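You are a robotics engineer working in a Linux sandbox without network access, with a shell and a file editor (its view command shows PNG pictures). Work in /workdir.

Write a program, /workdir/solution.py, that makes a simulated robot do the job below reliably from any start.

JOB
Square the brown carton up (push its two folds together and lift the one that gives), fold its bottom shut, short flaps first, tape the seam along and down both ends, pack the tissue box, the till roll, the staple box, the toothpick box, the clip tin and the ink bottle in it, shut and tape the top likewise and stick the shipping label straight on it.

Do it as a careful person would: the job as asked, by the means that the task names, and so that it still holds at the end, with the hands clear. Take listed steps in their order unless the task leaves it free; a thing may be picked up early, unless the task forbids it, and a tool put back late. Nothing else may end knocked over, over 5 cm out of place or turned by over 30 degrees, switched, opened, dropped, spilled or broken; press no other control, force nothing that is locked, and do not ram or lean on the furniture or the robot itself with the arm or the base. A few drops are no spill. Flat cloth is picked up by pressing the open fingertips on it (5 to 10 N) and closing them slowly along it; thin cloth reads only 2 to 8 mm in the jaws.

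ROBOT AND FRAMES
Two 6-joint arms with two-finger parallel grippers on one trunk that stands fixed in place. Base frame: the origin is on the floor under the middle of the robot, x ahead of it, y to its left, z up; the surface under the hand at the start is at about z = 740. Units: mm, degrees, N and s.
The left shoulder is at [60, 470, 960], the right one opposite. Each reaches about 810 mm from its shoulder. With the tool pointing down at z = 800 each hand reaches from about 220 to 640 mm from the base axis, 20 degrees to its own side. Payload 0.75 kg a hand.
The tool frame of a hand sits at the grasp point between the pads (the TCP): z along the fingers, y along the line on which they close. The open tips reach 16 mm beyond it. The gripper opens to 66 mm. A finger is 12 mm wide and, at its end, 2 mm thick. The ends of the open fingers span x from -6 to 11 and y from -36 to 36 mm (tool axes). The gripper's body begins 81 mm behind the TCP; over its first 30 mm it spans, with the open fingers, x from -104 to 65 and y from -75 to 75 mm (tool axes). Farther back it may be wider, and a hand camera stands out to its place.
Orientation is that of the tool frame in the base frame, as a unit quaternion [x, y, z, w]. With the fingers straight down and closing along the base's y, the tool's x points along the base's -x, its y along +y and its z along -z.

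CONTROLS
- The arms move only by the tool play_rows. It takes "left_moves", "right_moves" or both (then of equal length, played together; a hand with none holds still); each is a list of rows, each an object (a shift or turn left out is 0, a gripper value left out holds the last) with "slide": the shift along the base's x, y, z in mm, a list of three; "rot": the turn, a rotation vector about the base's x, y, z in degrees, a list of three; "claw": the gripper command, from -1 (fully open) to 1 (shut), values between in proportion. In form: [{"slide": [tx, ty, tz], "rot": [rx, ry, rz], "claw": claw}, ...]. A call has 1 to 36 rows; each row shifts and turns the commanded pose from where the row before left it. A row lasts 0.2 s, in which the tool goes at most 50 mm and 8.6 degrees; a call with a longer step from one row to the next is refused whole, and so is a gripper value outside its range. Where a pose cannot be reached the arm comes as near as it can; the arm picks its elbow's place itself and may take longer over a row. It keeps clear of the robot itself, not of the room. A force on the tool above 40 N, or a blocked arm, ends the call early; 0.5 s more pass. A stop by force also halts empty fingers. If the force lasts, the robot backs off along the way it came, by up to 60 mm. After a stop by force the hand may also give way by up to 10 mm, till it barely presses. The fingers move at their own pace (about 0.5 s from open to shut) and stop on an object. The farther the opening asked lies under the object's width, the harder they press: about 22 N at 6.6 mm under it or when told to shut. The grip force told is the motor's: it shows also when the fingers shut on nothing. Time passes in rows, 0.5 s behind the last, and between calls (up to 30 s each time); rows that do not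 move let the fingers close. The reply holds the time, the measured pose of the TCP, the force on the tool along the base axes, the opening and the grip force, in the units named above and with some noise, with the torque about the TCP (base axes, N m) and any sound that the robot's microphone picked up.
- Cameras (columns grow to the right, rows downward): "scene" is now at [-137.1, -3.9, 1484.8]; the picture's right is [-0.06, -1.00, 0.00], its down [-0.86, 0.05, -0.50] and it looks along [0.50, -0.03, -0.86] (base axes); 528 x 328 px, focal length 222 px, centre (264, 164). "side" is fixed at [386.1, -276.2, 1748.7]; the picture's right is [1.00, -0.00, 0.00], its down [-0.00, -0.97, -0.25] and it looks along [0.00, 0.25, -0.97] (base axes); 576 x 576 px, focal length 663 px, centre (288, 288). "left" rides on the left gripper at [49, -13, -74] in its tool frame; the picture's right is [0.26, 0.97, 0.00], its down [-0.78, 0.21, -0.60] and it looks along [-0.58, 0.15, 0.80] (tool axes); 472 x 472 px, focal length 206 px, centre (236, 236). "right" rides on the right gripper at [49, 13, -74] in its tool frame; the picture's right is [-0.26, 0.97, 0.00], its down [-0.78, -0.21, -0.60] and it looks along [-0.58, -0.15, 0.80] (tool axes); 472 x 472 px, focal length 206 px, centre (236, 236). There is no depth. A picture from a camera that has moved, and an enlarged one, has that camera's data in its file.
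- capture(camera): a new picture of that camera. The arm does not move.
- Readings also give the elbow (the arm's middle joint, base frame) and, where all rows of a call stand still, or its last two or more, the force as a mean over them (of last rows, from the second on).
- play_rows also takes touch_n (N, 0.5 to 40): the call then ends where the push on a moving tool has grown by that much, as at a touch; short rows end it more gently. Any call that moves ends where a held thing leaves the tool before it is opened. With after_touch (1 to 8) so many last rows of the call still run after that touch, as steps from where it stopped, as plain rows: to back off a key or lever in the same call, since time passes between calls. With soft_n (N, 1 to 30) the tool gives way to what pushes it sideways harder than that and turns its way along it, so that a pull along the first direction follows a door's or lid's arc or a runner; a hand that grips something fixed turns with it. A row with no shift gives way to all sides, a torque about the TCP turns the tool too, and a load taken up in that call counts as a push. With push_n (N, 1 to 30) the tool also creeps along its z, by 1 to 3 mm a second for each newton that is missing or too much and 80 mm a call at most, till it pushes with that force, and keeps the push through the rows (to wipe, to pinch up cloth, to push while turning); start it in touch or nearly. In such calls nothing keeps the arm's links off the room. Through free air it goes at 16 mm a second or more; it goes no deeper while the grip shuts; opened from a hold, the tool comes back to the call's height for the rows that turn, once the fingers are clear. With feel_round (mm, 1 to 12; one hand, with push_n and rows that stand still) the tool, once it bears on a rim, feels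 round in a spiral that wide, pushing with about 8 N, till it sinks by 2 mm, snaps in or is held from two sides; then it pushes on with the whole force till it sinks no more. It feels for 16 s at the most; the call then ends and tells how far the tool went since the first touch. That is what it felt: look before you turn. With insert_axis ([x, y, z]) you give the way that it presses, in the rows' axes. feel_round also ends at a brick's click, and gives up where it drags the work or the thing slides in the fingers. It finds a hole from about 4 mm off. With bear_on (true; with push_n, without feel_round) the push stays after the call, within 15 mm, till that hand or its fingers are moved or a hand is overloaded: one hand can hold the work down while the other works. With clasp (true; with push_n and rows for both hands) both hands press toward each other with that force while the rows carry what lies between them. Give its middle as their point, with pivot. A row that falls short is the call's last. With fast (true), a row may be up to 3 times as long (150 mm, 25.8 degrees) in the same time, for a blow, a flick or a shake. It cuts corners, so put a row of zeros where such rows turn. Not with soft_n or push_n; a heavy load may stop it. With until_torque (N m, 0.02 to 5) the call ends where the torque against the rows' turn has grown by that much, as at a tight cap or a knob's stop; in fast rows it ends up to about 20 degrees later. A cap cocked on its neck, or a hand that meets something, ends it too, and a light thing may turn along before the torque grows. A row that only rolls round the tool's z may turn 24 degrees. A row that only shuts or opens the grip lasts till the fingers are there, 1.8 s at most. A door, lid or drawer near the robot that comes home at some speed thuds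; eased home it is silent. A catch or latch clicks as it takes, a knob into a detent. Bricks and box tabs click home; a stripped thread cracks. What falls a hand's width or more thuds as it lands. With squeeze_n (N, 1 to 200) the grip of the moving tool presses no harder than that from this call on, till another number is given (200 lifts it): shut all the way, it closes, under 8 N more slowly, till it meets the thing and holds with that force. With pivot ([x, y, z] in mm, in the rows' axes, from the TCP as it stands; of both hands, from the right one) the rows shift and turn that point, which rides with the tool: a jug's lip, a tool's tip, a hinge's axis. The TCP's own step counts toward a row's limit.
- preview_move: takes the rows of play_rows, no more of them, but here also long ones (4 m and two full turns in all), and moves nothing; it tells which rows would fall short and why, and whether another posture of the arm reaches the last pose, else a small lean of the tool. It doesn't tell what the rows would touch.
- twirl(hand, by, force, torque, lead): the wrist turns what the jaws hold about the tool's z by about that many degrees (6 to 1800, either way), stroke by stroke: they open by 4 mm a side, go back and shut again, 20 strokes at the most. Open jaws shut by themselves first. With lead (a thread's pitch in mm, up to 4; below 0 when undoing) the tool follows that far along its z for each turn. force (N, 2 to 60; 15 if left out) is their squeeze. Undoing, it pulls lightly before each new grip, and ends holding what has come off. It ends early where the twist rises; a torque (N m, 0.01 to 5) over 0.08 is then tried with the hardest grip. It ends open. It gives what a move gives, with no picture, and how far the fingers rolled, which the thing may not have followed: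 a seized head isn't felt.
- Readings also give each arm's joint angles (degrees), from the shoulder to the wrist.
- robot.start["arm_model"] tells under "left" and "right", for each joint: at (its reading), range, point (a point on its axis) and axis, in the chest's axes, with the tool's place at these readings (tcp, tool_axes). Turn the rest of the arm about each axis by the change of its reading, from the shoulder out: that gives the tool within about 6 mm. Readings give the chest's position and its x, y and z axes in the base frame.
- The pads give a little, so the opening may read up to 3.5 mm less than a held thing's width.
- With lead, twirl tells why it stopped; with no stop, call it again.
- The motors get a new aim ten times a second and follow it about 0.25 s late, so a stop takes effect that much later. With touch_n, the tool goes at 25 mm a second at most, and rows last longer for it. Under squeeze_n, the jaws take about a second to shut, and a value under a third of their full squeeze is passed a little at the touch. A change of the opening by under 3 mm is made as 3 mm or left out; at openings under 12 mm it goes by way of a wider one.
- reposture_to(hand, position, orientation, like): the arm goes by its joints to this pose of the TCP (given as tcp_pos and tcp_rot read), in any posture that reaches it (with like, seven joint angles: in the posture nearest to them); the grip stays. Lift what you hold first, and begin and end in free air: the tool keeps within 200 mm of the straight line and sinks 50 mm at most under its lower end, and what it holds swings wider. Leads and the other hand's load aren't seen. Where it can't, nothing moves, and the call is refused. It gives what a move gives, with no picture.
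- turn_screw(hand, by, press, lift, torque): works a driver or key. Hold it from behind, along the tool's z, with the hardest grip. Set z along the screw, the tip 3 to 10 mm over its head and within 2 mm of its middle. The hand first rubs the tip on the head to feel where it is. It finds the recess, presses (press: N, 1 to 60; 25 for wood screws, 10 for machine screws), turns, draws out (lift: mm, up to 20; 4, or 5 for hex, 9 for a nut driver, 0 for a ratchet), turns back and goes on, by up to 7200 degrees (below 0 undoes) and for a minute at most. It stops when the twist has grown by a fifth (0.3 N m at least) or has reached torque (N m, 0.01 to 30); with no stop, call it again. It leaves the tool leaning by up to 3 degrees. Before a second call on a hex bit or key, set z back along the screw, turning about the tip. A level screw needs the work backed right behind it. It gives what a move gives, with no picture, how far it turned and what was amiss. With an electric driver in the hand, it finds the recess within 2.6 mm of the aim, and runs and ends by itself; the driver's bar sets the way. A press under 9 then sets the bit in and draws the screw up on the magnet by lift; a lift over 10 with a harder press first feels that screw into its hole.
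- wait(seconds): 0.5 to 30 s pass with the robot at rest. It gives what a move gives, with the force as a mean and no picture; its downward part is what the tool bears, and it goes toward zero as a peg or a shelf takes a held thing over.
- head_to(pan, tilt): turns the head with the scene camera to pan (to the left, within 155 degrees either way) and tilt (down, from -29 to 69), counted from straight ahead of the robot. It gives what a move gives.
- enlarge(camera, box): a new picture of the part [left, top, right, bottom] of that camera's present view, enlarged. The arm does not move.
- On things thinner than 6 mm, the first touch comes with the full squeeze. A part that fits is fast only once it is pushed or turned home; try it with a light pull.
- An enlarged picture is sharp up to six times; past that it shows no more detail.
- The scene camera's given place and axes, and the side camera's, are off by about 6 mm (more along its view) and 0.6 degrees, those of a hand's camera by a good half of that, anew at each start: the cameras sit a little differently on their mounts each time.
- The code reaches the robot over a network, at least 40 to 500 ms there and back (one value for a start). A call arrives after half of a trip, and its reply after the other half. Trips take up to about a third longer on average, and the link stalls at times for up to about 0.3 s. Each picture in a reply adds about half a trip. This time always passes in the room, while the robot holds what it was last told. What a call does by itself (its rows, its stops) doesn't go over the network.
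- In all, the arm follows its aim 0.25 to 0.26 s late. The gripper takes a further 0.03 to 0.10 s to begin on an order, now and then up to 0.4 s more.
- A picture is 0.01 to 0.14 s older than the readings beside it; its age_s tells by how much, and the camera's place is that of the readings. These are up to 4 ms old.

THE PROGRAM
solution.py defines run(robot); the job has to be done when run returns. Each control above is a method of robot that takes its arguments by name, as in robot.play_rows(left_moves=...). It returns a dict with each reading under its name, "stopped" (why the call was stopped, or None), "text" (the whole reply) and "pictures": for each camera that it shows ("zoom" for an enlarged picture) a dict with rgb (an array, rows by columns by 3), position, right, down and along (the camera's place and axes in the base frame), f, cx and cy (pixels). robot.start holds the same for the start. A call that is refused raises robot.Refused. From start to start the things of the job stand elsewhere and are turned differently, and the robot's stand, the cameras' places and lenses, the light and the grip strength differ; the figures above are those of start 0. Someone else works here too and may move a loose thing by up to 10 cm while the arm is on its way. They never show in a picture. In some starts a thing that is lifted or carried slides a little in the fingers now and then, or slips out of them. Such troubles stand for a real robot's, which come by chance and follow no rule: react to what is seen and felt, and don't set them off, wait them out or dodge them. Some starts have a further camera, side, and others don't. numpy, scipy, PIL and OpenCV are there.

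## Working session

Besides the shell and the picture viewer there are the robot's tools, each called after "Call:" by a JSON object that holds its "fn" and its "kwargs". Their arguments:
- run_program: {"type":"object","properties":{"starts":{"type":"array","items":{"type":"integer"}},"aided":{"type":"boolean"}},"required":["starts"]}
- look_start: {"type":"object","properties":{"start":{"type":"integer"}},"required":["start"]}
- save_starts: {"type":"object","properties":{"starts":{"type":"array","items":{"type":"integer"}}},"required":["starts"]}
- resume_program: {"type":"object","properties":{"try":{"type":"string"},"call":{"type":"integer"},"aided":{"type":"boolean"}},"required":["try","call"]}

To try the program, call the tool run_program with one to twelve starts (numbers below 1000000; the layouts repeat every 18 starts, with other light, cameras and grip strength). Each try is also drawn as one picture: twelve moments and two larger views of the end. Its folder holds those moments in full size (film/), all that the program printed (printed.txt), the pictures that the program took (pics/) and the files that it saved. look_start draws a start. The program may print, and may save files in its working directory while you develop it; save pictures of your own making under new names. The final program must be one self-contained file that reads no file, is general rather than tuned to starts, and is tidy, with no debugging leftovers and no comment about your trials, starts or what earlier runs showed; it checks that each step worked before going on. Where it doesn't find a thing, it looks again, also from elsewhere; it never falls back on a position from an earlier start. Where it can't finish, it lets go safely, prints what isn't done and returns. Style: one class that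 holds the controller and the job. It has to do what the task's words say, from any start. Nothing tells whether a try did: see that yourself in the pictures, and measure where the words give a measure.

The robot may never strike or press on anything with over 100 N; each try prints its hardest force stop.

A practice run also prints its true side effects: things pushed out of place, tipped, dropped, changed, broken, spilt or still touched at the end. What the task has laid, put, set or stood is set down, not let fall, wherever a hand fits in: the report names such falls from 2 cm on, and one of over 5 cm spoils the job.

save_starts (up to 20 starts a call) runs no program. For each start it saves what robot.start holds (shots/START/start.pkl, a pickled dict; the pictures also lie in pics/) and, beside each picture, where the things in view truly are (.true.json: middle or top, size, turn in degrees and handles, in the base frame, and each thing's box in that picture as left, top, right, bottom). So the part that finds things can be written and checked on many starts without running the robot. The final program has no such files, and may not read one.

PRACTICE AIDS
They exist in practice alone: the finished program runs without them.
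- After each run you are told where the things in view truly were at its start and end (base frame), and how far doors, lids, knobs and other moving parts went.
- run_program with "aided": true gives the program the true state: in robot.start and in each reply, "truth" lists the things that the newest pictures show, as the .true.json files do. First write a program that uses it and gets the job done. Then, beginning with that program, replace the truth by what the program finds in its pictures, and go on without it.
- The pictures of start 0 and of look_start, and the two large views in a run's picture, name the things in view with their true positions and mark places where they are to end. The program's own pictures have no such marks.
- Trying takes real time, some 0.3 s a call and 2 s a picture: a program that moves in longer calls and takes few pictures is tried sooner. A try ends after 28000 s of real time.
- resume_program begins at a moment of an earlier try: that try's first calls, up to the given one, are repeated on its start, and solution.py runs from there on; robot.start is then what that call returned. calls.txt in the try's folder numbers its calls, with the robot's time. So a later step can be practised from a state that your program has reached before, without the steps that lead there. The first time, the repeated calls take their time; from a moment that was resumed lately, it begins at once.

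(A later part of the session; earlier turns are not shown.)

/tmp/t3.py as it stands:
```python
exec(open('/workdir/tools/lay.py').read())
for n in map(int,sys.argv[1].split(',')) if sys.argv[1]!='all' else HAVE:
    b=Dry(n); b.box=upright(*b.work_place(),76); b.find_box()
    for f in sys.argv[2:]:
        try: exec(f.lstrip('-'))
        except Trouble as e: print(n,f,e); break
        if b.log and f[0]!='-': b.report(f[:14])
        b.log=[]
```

```bash
cd /workdir && cat src/8_pack.py src/9_label.py src/dev.py
```

```text
    # ---- turning the carton over and packing it ----

    def lay_down(self):
        """Clasps the carton's ends and rolls it onto its back wall; the left fingertips are the pivot."""
        box, frames, paths = self.box, [], {}
        for roll, lift in ((0, 0), (0, 18), *((roll, 22) for roll in range(15, 91, 15)), (90, 0)):
            middle = box.middle + np.maximum(0, (420, self.gun[1] + 322, 0) - box.middle) * roll / 90
            frames.append((vec(*middle[:2], TABLE + 131 * cos(roll) + 84 * sin(roll) + lift), box.R @ Rx(-roll)))
        for h, opening, rolls in (("left", 0, (0, -20)), ("right", 48, (-6, 4))):
            out, ways = side(h) * X, []
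            for roll, lean in product(rolls, (78, 84)):
                R = Rx(roll) @ leaning(-out, lean, -side(h) * Y)
                poses = [tip_at(middle + B @ (out * (LONG + BOARD + 1) + (0, -45, 10)), (B if opening else box.R) @ R)
                         for middle, B in frames]
                poses = [backed(poses[0], 20), *poses, backed(poses[-1], 20)]
                ways.append((-lean, poses, poses))
            del self.things["carton"]
            paths[h] = self.choose(h, "clasp the carton", ways, opening=opening)
            self.expect(*box.upper)
            self.go(h, paths[h][0], opening)
        self.settle(*HANDS, within=2)
        self.make_sure("carton", self.find_box)
        self.follow({h: paths[h][1:2] for h in HANDS}, step=6)
        self.push = {h: -side(h) * box.R[:, 0] * 8 for h in HANDS}
        self.stay(*HANDS)
        self.follow({h: paths[h][2:-1] for h in HANDS}, step=10, swing=4, hold=1)
        self.ease()
        self.follow({h: paths[h][-1:] for h in HANDS}, step=8)
        self.box = Box(frames[-1][0], box.R @ Rx(90), lower=(90,) * 4)
        self.expect(0, 0, 0, 0)
        self.park(*HANDS)
        self.find_box(box)

    def turn_over(self):
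        for _ in range(4):
            with suppress(Moved):
                self.lay_down()
            if lies(self.box):
                return self.stand_at(PACKING_PLACE)
        raise Trouble("the carton does not turn over")

    def grasps(self, name, place, slew=0):
        """A thing's place with each yaw at which the jaws can take it, or slew it round a little, and the cost of that."""
        if is_round(name):
            return [(0, place + (0, 0, spin, 0)) for spin in range(0, 360, 20)]
        return [(abs(off) * 2, place + (0, 0, spin + off, 0)) for spin in (0, 180) for off in {-slew, 0, slew}]

    def carry(self, h, name, ends, tilts, rise, slew=0):
        """Takes one of the goods to one of some places, each (cost, place); tells whether it got there."""
        good, jaws = GOODS[name], min(66, GOODS[name].width + 26)
        shape, ways = self.things.pop(name), []
        where = dict(want=14, least=3, touching=("table", "goods board"))
        for tilt in tilts:
            takes = [(cost, [take, moved(take, 85 * Z)], (place, take))
                     for cost, place in self.grasps(name, self.goods[name], slew) for take in [taking(name, *place, tilt)]]
            puts = [(cost, [moved(put, rise), put], (place, put)) for cost, place in ends for put in [taking(name, *place, tilt)]]
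            a, take = self.rate(h, takes, opening=jaws, **where)
            b, put = self.rate(h, puts if take else [], opening=good.width + 9, **where)
            ways.append((a + b + abs(tilt) / 5, take, put, tilt))
        self.things[name] = shape
        cost, *way = min(ways, key=first)
        if cost == np.inf:
            raise NoWay(f"the {h} hand finds no way to carry the {name}")
        (start, take), (end, put), tilt = way
        self.go(h, moved(take, 60 * Z), jaws)
        self.move(h, *moved(take, 40 * Z), step=15)
        start = start + self.look_closer(h, name)
        take = taking(name, *start, tilt)
        self.move(h, *moved(take, 24 * Z), step=15)
        self.settle(h)
        self.move(h, *take, step=9)
        self.settle(h, within=2.5)
        arrived = abs(self.grip(h, 0, 10) + 1 - good.width) < 5
        if arrived:
            del self.things[name]
            self.held[h] = carried(good_balls(name, *start), -take[0] @ take[1], take[1].T)
            self.move(h, *moved(take, 85 * Z), step=15)
            self.go(h, moved(put, rise))
            self.settle(h, within=3)
            self.move(h, *moved(put, 22 * Z), step=15)
            self.settle(h)
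            self.move(h, *put, step=6)
            self.goods[name], self.things[name], self.held[h] = end, good_blocks(name, *end), np.zeros((0, 4))
        self.grip(h, good.width + 9 if arrived else jaws)
        self.shift(h, rise if arrived else 60 * Z, step=15)
        return arrived

    def pass_on(self, name):
        """The left hand sets one of the goods down beside the carton, where the right hand reaches it."""
        good, spots = GOODS[name], []
        for along, across in product(range(-170, -261, -15), range(-150, 61, 30)):
            x, y, _ = self.on_top(along, across)
            if x > self.edge + 60 and self.floor_room([(0, 0)], (x, y, 0), name) > good.size[0] / 2 + 15:
                for yaw in range(0, 360, 20):
                    qs = [self.inverse("right", *taking(name, x, y, yaw, TABLE + up, STOWING_TILT)) for up in (0, 85)]
                    if min(map(slack, qs)) > 4:
                        room = self.room("right", qs, 66, ("table", name)).min()
                        spots.append((max(0, 25 - room) ** 2 / 5 + max(0, 20 - slack(qs[0])), vec(x, y, yaw, TABLE)))
        if is_round(name):
            spots = {tuple(spot[:2]): (cost, spot) for cost, spot in sorted(spots, key=lambda c: -c[0])}.values()
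        ends = [(cost, end) for cost, spot in spots if cost < 80 for _, end in self.grasps(name, spot)]
        return self.carry("left", name, ends, (-25, -12, 0, 15, 30, 40, 48), 70 * Z, 0.7 * (66 - good.width))

    def swivel(self, name):
        """Pushes one end of a box that lies across the left arm's reach, so that it turns."""
        (x, y, yaw, foot), (a, b, c), ways = self.goods[name], GOODS[name].size, []
        across = abs(wrap(yaw - heading(vec(x, y, 0) - shoulder("left")), 180)) > 58 and not is_round(name)
        for spin, end, tilt in product((90, -90), (1, -1), (30, 38, 46)) if across else ():
            C, R = Rz(yaw + spin), Rz(yaw + spin + 20 * end) @ leaning(X, tilt, Y)
            poses = [tip_at(vec(x, y, foot + c - 13) + C @ (ahead - b / 2, end * (a / 2 - 8), up), R)
                     for ahead, up in ((-16, 60), (-16, 0), (24, 0), (10, 60))]
            ways.append((tilt / 5, poses + [taking(name, x, y, yaw + spin + 30 * end, foot, 44)], (poses, end)))
        poses, end = self.choose("left", f"turn the {name}", ways, least=3, opening=0, touching=(name, "goods board", "table"))
        self.go("left", poses[0], 0)
        self.settle("left")
        self.follow({"left": poses[1:]}, step=6)
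        self.goods[name] = vec(x, y, yaw - 45 * end, foot)

    def berth(self, name):
        (along, across, yaw), on = GOODS[name].berth, GOODS[name].on
        return vec(*self.on_top(along, across)[:2], heading(self.box.R[:, 0]) + yaw, TABLE + 2 * BOARD + (GOODS[on].size[2] if on else 0))

    def stow(self, name):
        if self.carry("right", name, [(0, self.berth(name))], [STOWING_TILT], Z * (TABLE + 205 - self.berth(name)[3])):
            self.packed.append(name)
            del self.things[name]

    def pack_next(self):
        """Stows the next of the goods, or else does what brings that nearer."""
        name, *later = (name for name in GOODS if name not in self.packed)
        later.sort(key=lambda other: norm((self.goods[other] - self.goods[name])[:2]))
        steps = [(self.stow, name), (self.pass_on, name), (self.swivel, name)]
        for step, thing in steps + [(self.pass_on, other) for other in later]:
            with suppress(NoWay):
                return step(thing)
        raise Trouble(f"no hand reaches the {name}")

    def pack(self):
        for _ in range(30):
            self.park(*HANDS)
            self.find_box()
            if len(self.packed) == len(GOODS):
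                return
            self.bring(PACKING_PLACE)
            for name in GOODS.keys() - self.packed:
                self.find_good(name)
            with suppress(Moved):
                self.pack_next()
        raise Trouble("the goods do not stay in the fingers")

    # ---- the label ----

    def plan_label(self):
        """The left hand's poses for peeling and for laying the label, and the label's place on a long flap."""
        start, ways = vec(*self.label[:2], FEED) + Rz(self.label[2]) @ (0, PINCH - 57, 0), []
        for skew, flip in product(range(-70, 71, 5), (1, -1)):
            peels, lays = [], []
            for dip in (15, 20, 25):
                pose = tip_at(start, leaning(Rz(self.label[2] + skew) @ Y, 90 - dip, flip * Z))
                poses = [backed(pose, 35), pose] + [moved(pose, Rz(self.label[2]) @ by) for by in PEELING]
                peels.append((abs(dip - 15), poses, poses))
            for spin, along, across in product((-90, 90), (0, -12, -24, -36), (-40, 40)):
                p, R = self.on_top(along, across), self.box.R @ Rz(spin)
                poses = [tip_at(p + R @ (0, *at), R @ Rx(-20) @ axes(Rz(skew) @ Y, flip * Z)) for at in LAYING]
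                lays.append((across / 20 - along / 6, poses + [backed(poses[-1], 45)], (poses, p, R)))
            a, peel = self.rate("left", peels, want=14, least=2, opening=20, touching=("label",))
            b, lay = self.rate("left", lays, want=14, least=2, opening=12, touching=("carton",))
            ways.append((a + b + (skew / 12) ** 2, peel, lay))
        cost, peel, lay = min(ways, key=first)
        if cost == np.inf:
            raise NoWay("the left hand finds no way to bring the label to the carton")
        return peel, *lay

    def find_held_label(self, p, R):
        """How far the label in the left hand is beside its place on the carton and turned from it, as the right hand sees it."""
        view, tip = self.see("right"), self.tip("left")
        quality, x, _ = self.locate("carton", view, lambda x: drooping(tip, R, *x), [(0, 0, yaw, 30, 34, 38) for yaw in range(-24, 25, 8)],
                                 (4, 4, 4, 5, 6, 8), likeness(view, "white", "card"))
        if quality < 0.4:
            raise Moved("the label is not in the hand")
        box = self.fit_box(view, self.box, spread=(4, 4, 0.01, 0.01, 0.01))[1]
        print('held label', round(quality, 2), x, box.middle - self.box.middle); self.dump('label', view=view, tip=tip, R=R, x=x, box=tuple(box))
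        return (tip - p + self.box.middle - box.middle) @ R[:, 0] + x[0], x[2]

    def dab(self, pose):
        self.move("right", *moved(pose, 14 * Z), step=15)
        self.move("right", *pose, step=5)
        self.push["right"] = -8 * Z
        self.stay("right", hold=2)

    def stick_label(self):
        self.find_label()
        self.find_box()
        peel, lay, p, R = self.plan_label()
        self.go("left", peel[0], 20)
        self.settle("left")
        self.make_sure("label", self.find_label)
        self.move("left", *peel[1], step=8)
        self.settle("left")
        self.grip("left", 0)
        self.follow({"left": peel[2:]}, step=10)
        self.held["left"] = carried(np.array([(x, y, -0.7 * y, 16) for x in (-25, 25) for y in (25, 50, 75)]),
                                    vec(0, 0, TIP), lay[0][1].T @ R)
        self.go("left", lay[0])
        self.settle("left")
        self.held["left"], ways = np.zeros((0, 4)), []
        for tilt, flip in product(range(-40, 41, 8), (1, -1)):
            S = leaning(-R[:, 1], tilt, -flip * R[:, 0])
            poses = [tip_at(p + R @ at, S) for at in ((0, 58, 110), (0, 38, 0))]
            ways.append((abs(tilt - 20) / 4 - 10 * flip, poses, poses))
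        over, press = self.choose("right", "the label", ways, opening=40, touching=("carton",))
        self.go("right", over, 40)
        aside, yaw = self.find_held_label(p, R)
        lay = [tip_at(tcp + S[:, 2] * TIP - aside * R[:, 0], Rz(-yaw) @ S) for tcp, S in lay]
        self.move("left", *lay[0])
        self.settle("left", within=1)
        self.follow({"left": lay[1:]}, step=5)
        self.dab(press)
        self.grip("left", 12)
        self.follow({"left": [backed(lay[-1], 45), moved(backed(lay[-1], 70), 60 * Z)]}, step=8)
        for back in (38, 76):
            self.ease()
            self.shift("right", 14 * Z)
            self.dab(moved(press, -back * R[:, 1]))
        self.leave_seam("right")
        self.park(*HANDS)

    # ---- the job ----

    def attempt(self, step, *args):
        """Takes a step; and again if the thing that it is about has moved."""
        for _ in range(3):
            with suppress(Moved):
                return step(*args)
        return step(*args)

    def get_bearings(self):
        self.swing_to({h: PARK for h in HANDS})
        self.calibrate()
        self.survey()

    def label_box(self):
        self.attempt(self.stick_label)


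import builtins, pickle, base64, json, traceback, zlib
np.set_printoptions(precision=1,suppress=True,linewidth=200)
_log=open('log.txt','w')
def print(*a,**k): builtins.print(*a,file=_log,flush=True,**k)
A=vec
I=lambda v:np.round(v).astype(int)
def pack_view(v): return (np.clip(v.rgb+.5,0,255).astype(np.uint8),)+tuple(v[1:])
EDGE=[230,260,230,245,320,240,255,290,260,245,240,270,280,260,235,245,300,240]
LAY=[(420,-77),(485,-79),(441,-155),(462,-31),(518,-66),(490,-182),(452,-121),(503,-135),(492,-126),(449,-75),(480,-128),(516,-139),(506,-128),(510,-205),(451,-81),(455,-93),(538,-184),(493,-114)]
SIDES=('front','right','back','left')
def true_box(truth,near):
    T={t['name'][13:]:t for t in truth if t['name'].startswith('brown carton')}
    now=lambda n,d=0:T.get(n,{}).get('now',d)
    cs=[now(n,None) for n in('left wall','right wall')]+[180-now('back wall') if 'back wall' in T else None]; cs=[c for c in cs if c is not None]
    corner=np.mean(cs) if cs else 90.
    fl=min(near.lower)>80; up,lo=(tuple(now(f'{k} {e} flap',d) for k in SIDES) for e,d in(('bottom',90*(fl or min(near.upper)>80)),('top',90*(fl and min(near.upper)>80))))
    names=[n for k in SIDES for n in((k+' wall' if k!='front' else ''),k+' bottom flap',k+' top flap')]
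    def res(x,R0):
        R=turn(x[3:6])@R0; P=panels(Box(x[:3],R,x[6],up,lo)); o=[[(x[6]-corner)*(3 if cs else .01)]]
        for i,n in enumerate(names):
            if n in T:
                o.append(P[i][1]-T[n]['centre'])
                if 'axis' in T[n]: o.append(60*np.cross(P[i][0][:,0 if i%3 else 2],T[n]['axis']))
        return np.concatenate(o)
    f,R0=min(((least_squares(res,np.r_[near.middle,0,0,0,corner],args=(near.R@M,)),near.R@M) for M in(np.eye(3),Rx(180),Ry(180),Rz(180))),key=lambda c:c[0].cost)
    x=f.x; R=turn(x[3:6])@R0; c=x[6]; sw=lambda a,o:tuple(a[i] for i in o)
    bs=[Box(x[:3],R,c,up,lo),Box(x[:3],R@Rz(180),c,sw(up,(2,3,0,1)),sw(lo,(2,3,0,1))),Box(x[:3],R@Rx(180),180-c,sw(lo,(2,1,0,3)),sw(up,(2,1,0,3))),Box(x[:3],R@Ry(180),180-c,sw(lo,(0,3,2,1)),sw(up,(0,3,2,1)))]
    return min(bs,key=lambda b:norm(turn_of(b.R@near.R.T)))
class Dev(Packer):
    n=0
    def __init__(s,robot,state=None):
        s.reply=robot.start; s.known={}
        if state:
            s.robot=robot; s.__dict__.update(pickle.loads(zlib.decompress(base64.b64decode(state))))
            s.things.pop('red tape gun',0); s.__dict__.setdefault('gun_home',s.gun); s.__dict__.setdefault('goods',{}); s.__dict__.setdefault('packed',[])
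            s.__dict__.setdefault('gains',{'scene':A(1.04,.96,1),'left':A(.99,.97,1.04),'right':A(1,.96,1.05)})
            for a,b in(('gun','tape gun'),('tape gun board','gun board'),('label feeder','label')):
                if a in s.things: s.things[b]=s.things.pop(a)
            s.things.pop('shipping label',0); s.__dict__.setdefault('label',A(577,174,0))
            if len(s.__dict__.get('grasp',''))==3: s.grasp=holding_gun(np.zeros(3),np.eye(3),*s.grasp)
            if 'box' in s.__dict__: s.box=Box(*s.box)
            if 'wide' in s.__dict__: s.wide=View(*s.wide)
            if 'left_tcp_pos' in robot.start: s.last=robot.start
        else: super().__init__(robot)
        for t in robot.start.get('truth',[]): s.known[t['name']]=t
    def call(s,name,**k):
        r=super().call(name,**k); s.n+=1; s.reply=r
        if r.get('stopped'): print(f'   [{s.n}] STOP',r['stopped'][:110])
        if r.get('heard') and not s.rolling: print(f'   [{s.n}] HEARD',r['heard'])
        for l in r.get('text','').split('\n'):
            if name=='play_rows' and not l.startswith(('clock','left_','right_','chest','head','left joints','right joints','stopped','heard','truth')) and l: print(f'   [{s.n}] TEXT',l[:170])
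        for t in r.get('truth',[]): s.known[t['name']]=t
        return r
    def save(s,tag=''):
        open(f'ck_{s.n}.pkl','wb').write(s.state()); print('CHECKPOINT',s.n,tag,'t=%.0f'%s.last['clock'])
    def dump(s,tag,**d):
        d={k:pack_view(v) if isinstance(v,View) else v for k,v in d.items()}
        pickle.dump(d|{'truth':s.reply.get('truth'),'known':s.known,'q':{h:s.joints(h) for h in HANDS},'open':{h:s.opening(h) for h in HANDS}},open(f'd_{s.n:04d}_{tag}.pkl','wb'))
    def need(s,name):
        for c in('scene','left','right','side'):
            if any(t['name']==name for t in s.reply.get('truth',[])): return True
            try: s.call('capture',camera=c)
            except Exception: pass
    def resync(s,h):
        if s.n>60: print(f'[{s.n}] RESYNC',h,s.trim[h]+s.posture[h]-s.joints(h))
        super().resync(h)
    def thing(s,name): return s.known.get(name)
    def cs(s):
        T={t['name']:t for t in s.reply.get('truth',[])}; o=''
        for n in('brown carton','brown carton inside'):
            if n in T: t=T[n]; o+=f"{n[13:15]}{I(t.get('centre',t.get('top')))} yaw={t['yaw']:.0f} tilt={t.get('tilt')} "; break
        for n,t in sorted(T.items()):
            if 'now' in t and abs(t['now']-90)>2.5 and abs(t['now'])>2.5: o+=''.join(w[0].upper() if i==0 else w[0] for i,w in enumerate(n.split()[2:4]))+f"={t['now']:.0f} "
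        print('      ',o)
    def ts(s,name):
        t=[t for t in s.reply.get('truth',[]) if t['name']==name]; print('      ',t and {k:v for k,v in t[0].items() if k not in('box','size')})
    def true_grip(s):
        t=[t for t in s.reply.get('truth',[]) if t['name']=='red tape gun']
        if not t: return None
        p,R=s.pose('right'); c,h=(A(*t[0]['centre'])-p)@R,(A(*t[0]['handles'][0])-p)@R; d=c-h
        a=np.degrees(np.arctan2(-d[0],d[2])); w=np.degrees(np.arcsin(d[1]/norm(d)))-10
        return a,w,h+3.6*unit(d*(1,0,1)),t[0]
    def fresh(s,name): return next((t for t in s.reply.get('truth',[]) if t['name']==name),None)
    def locate(s,name,view,*a,**k):
        r=super().locate(name,view,*a,**k); s.q=s.qq=max(r[0],s.q if s.tries else 0); s.tries+=1; Dev.view=view; return r
    tries=0; q=0; frame=None
    def qs(s): o=f'q={s.q:.2f}'+(f'x{s.tries}' if s.tries>1 else ''); s.tries=0; return o
    def state(s):
        d={k:v for k,v in s.__dict__.items() if k not in('robot','reply')}|{'last':{k:v for k,v in s.last.items() if k not in('pictures','truth','text')}}
        if 'box' in d: d['box']=tuple(s.box)
        if 'wide' in d: d['wide']=(None,)+tuple(s.wide[1:])
        return zlib.compress(pickle.dumps(d))
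    def keep(s,tag,st,*a): pickle.dump({'view':pack_view(Dev.view),'state':st,'args':a,'truth':s.reply.get('truth')},open(f'v_{s.n:04d}_{tag}.pkl','wb'))
    def seek(s,name,near,*a):
        st=s.state()
        try: p=super().seek(name,near,*a)
        finally: s.keep('seek',st,name)
        t=s.fresh({'label':'shipping label','tape gun':'red tape gun'}.get(name,name)); d=norm((p-near[:3])[:2]); q=s.qs()
        if (d>3 and s.n>60) or 'x' in q or s.q<.42: print(f'[{s.n}]',name,I(p),q,'moved %.0f'%d,t and f"err {I(wrap(p-A(*t['centre'][:2],t['yaw']),180))} z {t['foot_top_z'][0]:.0f} tilt {t['tilt']}" or '')
        return p
    def find_box(s,*a,**k):
        st,was=s.state(),s.box
        try: super().find_box(*a,**k)
        finally: s.keep('box',st,*map(tuple,a))
        b=s.box; e=''
        if s.fresh('brown carton') or s.fresh('brown carton back wall'):
            t=true_box(s.reply['truth'],b); s.frame=(t.middle,t.R); e=f'err {I(measures(b)-measures(t))} dz {b.middle[2]-t.middle[2]:.0f}'
        d=I(measures(b)-measures(was))[:4]; q=s.qs()
        if abs(d).max()>3 or s.qq<.5 or k: print(f'[{s.n}] box','L' if lies(b) else 'U',I(measures(b)),q,'off',d,e)
    def look_closer(s,h,name):
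        st=s.state()
        try: d=super().look_closer(h,name); print(f'[{s.n}] closer',h,name,d,s.qs()); return d
        except Moved: print(f'[{s.n}] closer',h,name,'MOVED',s.qs()); raise
        finally: s.keep('closer',st,h,name)
    def make_sure(s,name,f):
        try: super().make_sure(name,f)
        except Moved: print(f'[{s.n}] MOVED',name); raise
    def rel(s):
        G=s.pose('right')[1]@s.grasp[1].T; pin=s.grasp[0]+3*s.grasp[1][:,2]-GRIP; a=-heading(s.grasp[1][::2,2]); o=f"at {I((s.tip('right')-s.on_top(0,0))@s.box.R)} lean {np.degrees(np.arcsin(G[2,1])):.0f} a={a:.0f} pin {I(pin)} wag {I(turn_of(s.grasp[1]@holding_gun(0*Z,np.eye(3),a)[1].T)[::2])} {s.qs()}"
        t=s.fresh('red tape gun')
        if t and s.frame: o+=f" TRUE {I((A(*t['centre'])+G@ROLLER-s.frame[0])@s.frame[1]-54*Z)}"
        return o
    rolling=False
    def find_grasp(s):
        st=s.state()
        try: super().find_grasp()
        finally: s.keep('held',st)
        if not s.rolling: print(f'[{s.n}] grasp',s.rel())
    def roll(s,*a):
        s.rolling=True; o=super().roll(*a); s.rolling=False; print(f'[{s.n}]',*(f'{x:g}' for x in (*a,0,0)[:6]),s.rel(),'st',I(s.steer),o if o!='None' else ''); return o
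    def peek(s,c,P,mm):
        if c=='scene': return s.zoom(A(*P),mm)
        cam=s.mounted(c,View(None,0,0,205.5,A(235.5,235.5))) if c in HANDS else view_of(s.call('capture',camera=c)['pictures'][c])
        size=2*cam.centre+1; half=size*min(.5,cam.f*mm/max(1,(P-cam.p)@cam.R[:,2])/size[1]); at=np.clip(project(cam,A(*P)),half,size-half)
        s.call('enlarge',camera=c,box=[int(b) for b in(*(at-half),*(at+half))])
    def feltf(s,h):
        q=s.joints(h); cmd=inverse(h,*s.aim[h],q-s.zero[h])
        d=cmd+s.zero[h]+sag(h,q)-q-wind_up(h,q,*s.load[h])
        J=np.column_stack([wind_up(h,q,e,s.point[h]) for e in np.eye(3)])
        return np.linalg.lstsq(J/JOINT_FRICTION[:,None],d/JOINT_FRICTION,rcond=None)[0]
    def show(s,tag='',hs=HANDS,C=np.eye(3)):
        o=f'[{s.n}] {tag}'
        for h in hs:
            p,R=s.pose(h); gp,gR=s.goal[h]
            try: f=I(s.feltf(h)@C)
            except Exception: f=None
            o+=f' | {h[0]} e={I((p+R@s.point[h]-gp-gR@s.point[h])@C)} r={norm(turn_of(R@gR.T)):.0f} f={f} op={s.opening(h):.0f}'
        print(o)
    def adjust(s,place,sightings):
        0 and s.dump('cal',place=place,mount=dict(s.mount),sightings=[(c,q,pack_view(v),(r[0][1:],r[1])) for c,q,v,r in sightings])
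        super().adjust(place,sightings); print('views',len(sightings),'flat',s.flat)
    def squeeze(s,place,*a):
        super().squeeze(place,*a)
        if a[0] in(135,): s.show(f'th={a[0]} span={s.span():.0f}',C=Rz(place[2]))
    def prise_open(s,k):
        r=super().prise_open(k); print('prise',k,r,'ground %.1f'%s.ground); return r
    verbose=False
    def grip(s,h,o,*k):
        r=super().grip(h,o,*k)
        if o==0: print(f'[{s.n}] grip',h,r,s.last[h+'_gripper_force'])
        return r
    def follow(s,paths,*a,**k):
        r=super().follow(paths,*a,**k)
        if s.verbose: s.show(hs=list(paths),C=s.box.R); s.cs()
        return r
def checkpointed(*names):
    for nm in names:
        def f(s,*a,_f=getattr(Dev,nm),_n=nm,**k): s.save(_n); return _f(s,*a,**k)
        setattr(Dev,nm,f)
def verbose(*names):
    for nm in names:
        def f(s,*a,_f=getattr(Dev,nm),**k):
            Dev.verbose=True
            try: return _f(s,*a,**k)
            finally: Dev.verbose=False
        setattr(Dev,nm,f)
def after(name,f):
    g=getattr(Dev,name)
    def w(s,*a,**k): r=g(s,*a,**k); f(s); return r
    setattr(Dev,name,w)
def stepwise(look=None):
    f=Dev.follow
    def g(s,paths,*a,**k):
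        for i in range(len(next(iter(paths.values())))):
            r=f(s,{h:p[i:i+1] for h,p in paths.items()},*a,**k)
            if look: look(s)
            if r: return r
    Dev.follow=g
```

```bash
cd /workdir && cat tools/lay.py tools/t3.py dry.sh l.sh r.sh ck.sh v.sh tools/L.py tools/ed.py; ls tools
```

```text
exec(open('/workdir/tools/L.py').read())
import re,zlib
EDGE=[234,266,230,256,324,240,254,284,270,240,238,276,268,288,242,258,304,256]
def truth(n):
    K={}
    for f in sorted(glob.glob(f'/workdir/shots/{n}/pics/*.true.json')):
        d=json.load(open(f)); K|={t['name']:t for t in (d if isinstance(d,list) else d.get('things',d.get('truth')))}
    for f in sorted(glob.glob('/workdir/runs/*/d_*_gun.pkl')):
        if int(f.split('start')[1].split('/')[0])%18==n: return K|pickle.load(open(f,'rb'))['known']
    return K
HAVE=list(range(18))
class Dry(Packer):
    def __init__(s,n):
        class R: start=pickle.load(open(f'/workdir/shots/{n}/start.pkl','rb'))
        s.dry=False; super().__init__(R); s.dry=True; s.known=K=truth(n); s.jaw={h:66 for h in HANDS}; s.log=[]; s.no=n
        for h in HANDS: s.posture[h]=PARK.copy(); s.goal[h]=s.forward(h,PARK)
        for f in sorted(glob.glob('/workdir/runs/1*/log.txt'))[::-1]:
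            m=re.search(r'CHECKPOINT (\d+) square_up',open(f).read())
            if m and int(f.split('start')[1].split('/')[0])%18==n:
                d=pickle.loads(zlib.decompress(open(f.replace('log.txt',f'ck_{m[1]}.pkl'),'rb').read()))
                for k in 'things flat edge gun gun_home label goods'.split(): setattr(s,k,d[k])
                s.box=lying(*s.flat); return
        t=K.get('brown carton inside'); s.flat=A(*(t['top']+Rz(t['yaw'])[:,1]*45)[:2],t['yaw']) if t else A(*K['brown carton']['centre'][:2],K['brown carton']['yaw']); s.edge=EDGE[n]; s.box=lying(*s.flat)
        m=A(*s.flat[:2],0)+Rz(s.flat[2])[:,0]*80; s.things['sheet']=[standing(m[0]+330,m[1],0,(200,600,400))]
        at=lambda n:A(*K[n]['centre'][:2],K[n]['yaw'])
        s.gun=s.gun_home=at('red tape gun'); s.label=at('shipping label'); s.find_gun(); s.find_label()
        for a,b in(('gun board','tape gun board'),('goods board',)*2):
            if b in K: t=K[b]; s.things[a]=[(Rz(t['yaw']),A(*t['centre']),A(*t['size'])/2)]
        for g in GOODS: s.goods[g]=at(g); s.find_good(g)
    def seek(s,name,near,*a): return near[:3]
    def look_closer(s,h,n): return np.zeros(4)
    def find_held_label(s,*a): return 0,0
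    def see(s,c): return View(np.zeros((9,9,3),np.float32),A(0,0,0),np.eye(3),9,A(4,4))
    def zoom(s,*a): return s.see(0)
    def dump(s,*a,**k): pass
    def joints(s,h): return s.posture[h] if s.dry else super().joints(h)
    def opening(s,h): return s.jaw[h]
    def play(s,postures,jaws=None,hold=0,**o):
        s.jaw.update({h:o or s.width for h,o in (jaws or {}).items()})
        for k in range(len(next(iter(postures.values())))):
            for h in postures: s.posture[h]=postures[h][k]
            s.log.append((dict(s.posture),dict(s.jaw),{h:s.balls(h) for h in HANDS}))
        for h in postures: s.goal[h]=s.forward(h,s.posture[h])
    def slide_flat(s,p): f=s.flat; super().slide_flat(p); s.note+=f' slide{np.round(s.flat-f).astype(int)}'
    def span(s): return max(super().span(),371) if s.tip('right')[2]<760 else super().span()
    note=''; width=2
    def report(s,tag='',skip=('carton','tape gun','table',*GOODS)):
        o=f'{s.no:2d} {tag}'
        for h in HANDS:
            qs=[l[0][h] for l in s.log]; k=int(np.argmin([min(margin(q),q[2]-24,abs(q[4])) for q in qs])); q=qs[k]
            B=[l[2][h] for l in s.log]
            c=min((gaps(np.vstack([x[16:] for x in B]),bs).min(),nm[:7]) for nm,bs in s.things.items() if nm not in skip)
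            o+=f' | {h[0]} sl {min(margin(q),q[2]-24,abs(q[4])):3.0f} cl {c[0]:3.0f} {c[1]:7s}'
        d=[apart(*(l[2][h] for h in HANDS)) for l in s.log]
        print(' '.join(o.split()),f'arms {min(d):.0f}',s.note); s.log=[]; s.note=''
    def find_box(s,*a,**k): s.things['carton']=panels(s.box)
    def find_grasp(s): pass
    def bare_length(s):
        import io,contextlib
        with contextlib.redirect_stdout(io.StringIO()): super().bare_length()
        return 0
    def carry(s,h,n,*a,**k):
        s.width=GOODS[n].width
        try: r=super().carry(h,n,*a,**k)
        finally: s.width=2
        s.note+=f' {h[0]}:{n[:3]}'; return r
    def swivel(s,n): super().swivel(n); s.note+=f' SW:{n[:3]}'
    def bottom(s): s.box=upright(*s.work_place(),76); s.find_box()
    def packing(s): s.box=Box(A(*s.work_place(PACKING_PLACE)[:2],792.25),Rz(-95),90,(0,0,0,0),(90,)*4); s.find_box()
    def top(s,f=0):
        for n in GOODS: s.things.pop(n,0)
        s.box=Box(A(*s.work_place()[:2],792.25),Rz(-95),90,(f,)*4,(90,)*4); s.find_box(); s.note=f'{s.box.middle[:2]}'
    def take_gun(s,a): s.width=22; r=super().take_gun(a); s.width=2; return r
    def plan_label(s):
        r=super().plan_label(); s.note+=f" skew {wrap(heading(r[0][1][1][:,2])-s.label[2]-90):.0f} dir {heading(r[3][:,1]):.0f} v {(r[2]-s.box.middle)@s.box.R[:,1]:.0f}"; return r
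exec(open('/workdir/tools/lay.py').read())
import traceback
for n in map(int,sys.argv[1].split(',')) if sys.argv[1]!='all' else HAVE:
    b=Dry(n)
    for f in sys.argv[2:]:
        try: exec(f.lstrip('-'))
        except Trouble as e: print(n,f,'FAIL',e,[x.name for x in traceback.extract_tb(e.__traceback__)][2:],b.note[:150]); break
        if b.log and f[0]!='-': b.report(f[2:9])
        b.log=[]; b.note=''
#!/bin/bash
cd /workdir; export OMP_NUM_THREADS=1
python3 tools/t3.py 0,2,4,6,8,10,12,14,16 "$@" > /tmp/o0 2>&1 & python3 tools/t3.py 1,3,5,7,9,11,13,15,17 "$@" > /tmp/o1 2>&1; wait; cat /tmp/o0 /tmp/o1 | sort -s -n -k1,1
#!/bin/bash
# l.sh RUN [tail]
grep -v "^\[[0-9]*\] -\?[0-9.]* [0-9]* -\?[0-9]* [0-9]* " /workdir/runs/$1/log.txt | grep -v "^\[[45][0-9]\] .* moved" | sed 's/  */ /g; s/\[ /[/g; s/ TRUE.*//; s/CHECKPOINT/CK/' | cut -c1-200 | tail -${2:-100}
#!/bin/bash
r=$(ls /workdir/runs | tail -1); echo $r; sed 's/  */ /g; s/\[ /[/g' /workdir/runs/$r/log.txt | cut -c1-${2:-200} | tail -${1:-100}
#!/bin/bash
python3 -c "
import pickle
open('/workdir/out/ck.pkl','wb').write(pickle.load(open('/workdir/runs/$1.pkl','rb'))['state'])"
#!/bin/bash
# v.sh n cols scale : log + last n pics of the newest run
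cd /workdir; R=$(ls -d runs/* | tail -1); echo $R; cut -c1-230 $R/log.txt | tail -${4:-70}
python3 tools/mont.py ${2:-3} ${3:-1} $(ls $R/pics/*${5:-zoom}.png | sort -V | tail -${1:-3})
import glob,pickle,json,sys,os,time
sys.path.insert(0,'/workdir/tools')
from mont import mont
_src=''.join(open(f).read() for f in sorted(glob.glob('/workdir/src/[0-9]*.py')))
open('/workdir/out/lib.py','w').write(_src)
exec(compile(_src,'/workdir/out/lib.py','exec'))
np.set_printoptions(precision=1,suppress=True,linewidth=200)
A=vec
def bgr(v): return np.ascontiguousarray(np.clip(v.rgb if hasattr(v,'rgb') else v,0,255).astype(np.uint8)[:,:,::-1])
def dots(im,uv,col=(0,255,0),r=1):
    for q in np.reshape(uv,(-1,2)):
        if abs(q).max()<5000: cv2.circle(im,(int(round(q[0]*8)),int(round(q[1]*8))),int(r*8),col,-1,cv2.LINE_AA,3)
    return im
def V(t): return View(t[0].astype(np.float32),*t[1:])
def load(f): return pickle.load(open(f,'rb'))
def draw(im,view,solids,col=(0,255,0),clutter=((),()),step=5,k=1):
    m,n,o=seen_edges(view,solids,step,clutter); return dots(im,(project(view,placed(solids,m))+.5)*k-.5,col,.7)
def big(v,k): return cv2.resize(bgr(v),None,fx=k,fy=k,interpolation=cv2.INTER_CUBIC)
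def tag(im,t): cv2.putText(im,str(t),(3,15),0,.5,(0,255,255)); return im
import zlib
class Off(Packer):
    def __init__(s,f):
        d=load(f); s.d=d; s.__dict__.update(pickle.loads(zlib.decompress(d['state']))); s.view=V(d['view']); s.args=d['args']
        if 'box' in s.__dict__: s.box=Box(*s.box)
        s.fits=[]
    def zoom(s,*a): return s.view
    def see(s,*a): return s.view
    def views(s,*a): yield s.view
    def locate(s,name,view,shape,*a,**k):
        r=super().locate(name,view,shape,*a,**k); s.fits.append((r[0],r[1],shape)); return r
    def pic(s,k=1):
        q,x,shape=max(s.fits,key=lambda f:f[0]); return tag(draw(big(s.view,k),s.view,shape(x),k=k),f'{q:.2f}')
def grid(ims,cols=3):
    h,w=max(i.shape[0] for i in ims),max(i.shape[1] for i in ims); o=np.zeros((h*-(-len(ims)//cols),w*cols,3),np.uint8)
    for k,i in enumerate(ims): o[k//cols*h:k//cols*h+i.shape[0],k%cols*w:k%cols*w+i.shape[1]]=i
    cv2.imwrite('/workdir/out/m.png',o)
def sub(f,a,b,n=1):
    f='/workdir/src/'+f+'.py'; s=open(f).read(); assert s.count(a)>=1,(f,a); open(f,'w').write(s.replace(a,b) if n==0 else s.replace(a,b,n))
def cut(f,a,b,new):
    f='/workdir/src/'+f+'.py'; s=open(f).read(); i=s.index(a); j=s.index(b,i+1) if b else len(s); open(f,'w').write(s[:i]+new+s[j:])
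L.py
berth.py
boxes.py
cal1.py
cal2.py
cal3.py
cal4.py
drift.py
ed.py
gunfit.py
k.py
kin.py
lay.py
mont.py
ov.py
rips.py
rolls.py
t3.py
top.py
u.py
```

```bash
cd /workdir && time ./dry.sh -'b.square_up()' -'b.shut()' -'b.tape()' -'b.turn_over()' 'b.pack()' -'b.shut()' -'b.tape()' -'b.label_box()'
```

```text
0 pack() | l sl 14 cl 12 goods b | r sl 6 cl 12 goods b arms 328  r:sta l:too r:too l:tis r:tis r:cli l:til r:til l:ink r:ink
1 pack() | l sl 18 cl 12 goods b | r sl 5 cl 12 goods b arms 330  l:sta r:sta r:too l:tis r:tis l:cli r:cli r:til l:ink r:ink
2 pack() | l sl 20 cl 12 goods b | r sl 10 cl 12 goods b arms 322  l:sta r:sta r:too l:tis r:tis r:cli r:til r:ink
3 pack() | l sl 23 cl 12 goods b | r sl 12 cl 28 goods b arms 368  l:sta r:sta l:too r:too l:tis r:tis l:cli r:cli l:til r:til l:ink r:ink
4 pack() | l sl 14 cl 12 goods b | r sl 5 cl 12 goods b arms 355  r:sta l:too r:too l:tis r:tis l:cli r:cli l:til r:til l:ink r:ink
5 pack() | l sl 3 cl 12 goods b | r sl 12 cl 35 trunk arms 318  l:sta r:sta l:too r:too l:tis r:tis l:cli r:cli l:til r:til l:ink r:ink
6 pack() | l sl 14 cl 12 goods b | r sl 9 cl 12 goods b arms 306  l:sta r:sta r:too l:tis r:tis r:cli r:til l:ink r:ink
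7 pack() | l sl 5 cl 12 goods b | r sl 9 cl 12 goods b arms 344  r:sta l:too r:too l:tis r:tis r:cli l:til r:til l:ink r:ink
8 pack() | l sl 15 cl 12 goods b | r sl 13 cl 60 trunk arms 384  l:sta r:sta l:too r:too l:tis r:tis l:cli r:cli l:til r:til l:ink r:ink
9 pack() | l sl 7 cl 11 label | r sl 14 cl 50 goods b arms 400  l:sta r:sta l:too r:too l:tis r:tis l:cli r:cli l:til r:til l:ink r:ink
10 pack() | l sl 16 cl 12 goods b | r sl 5 cl 12 goods b arms 315  l:sta r:sta r:too l:tis r:tis r:cli r:til l:ink r:ink
11 pack() | l sl 2 cl 5 label | r sl 12 cl 24 label arms 350  l:cli l:tis l:sta r:sta l:too r:too r:tis r:cli l:til r:til l:ink r:ink
12 pack() | l sl 18 cl 12 goods b | r sl 13 cl 12 goods b arms 345  l:sta r:sta r:too l:tis r:tis r:cli r:til l:ink r:ink
13 b.pack() FAIL the goods do not stay in the fingers ['pack']  l:cli SW:sta l:sta r:sta l:too r:too l:ink l:til SW:tis l:ink l:til l:til l:til l:til l:til l:til l:til l:til l:til l:til l:til l:til l:til l:til l:t
14 -b.square_up() FAIL there is no place at which both hands reach the carton's folds ['square_up', 'overbend', 'lying_place']  slide[-29   8  35]
15 pack() | l sl 20 cl 12 goods b | r sl 14 cl 58 goods b arms 391  l:sta r:sta l:too r:too l:tis r:tis l:cli r:cli l:til r:til l:ink r:ink
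16 pack() | l sl 11 cl 12 goods b | r sl 13 cl 19 label arms 355  l:sta r:sta l:too r:too l:tis r:tis l:cli r:cli l:til r:til l:ink r:ink
17 pack() | l sl 13 cl 12 goods b | r sl 10 cl 12 goods b arms 306  l:sta r:sta r:too l:tis r:tis r:cli r:til l:ink r:ink
real	5m52.019s
user	10m11.829s
sys	0m18.160s
```

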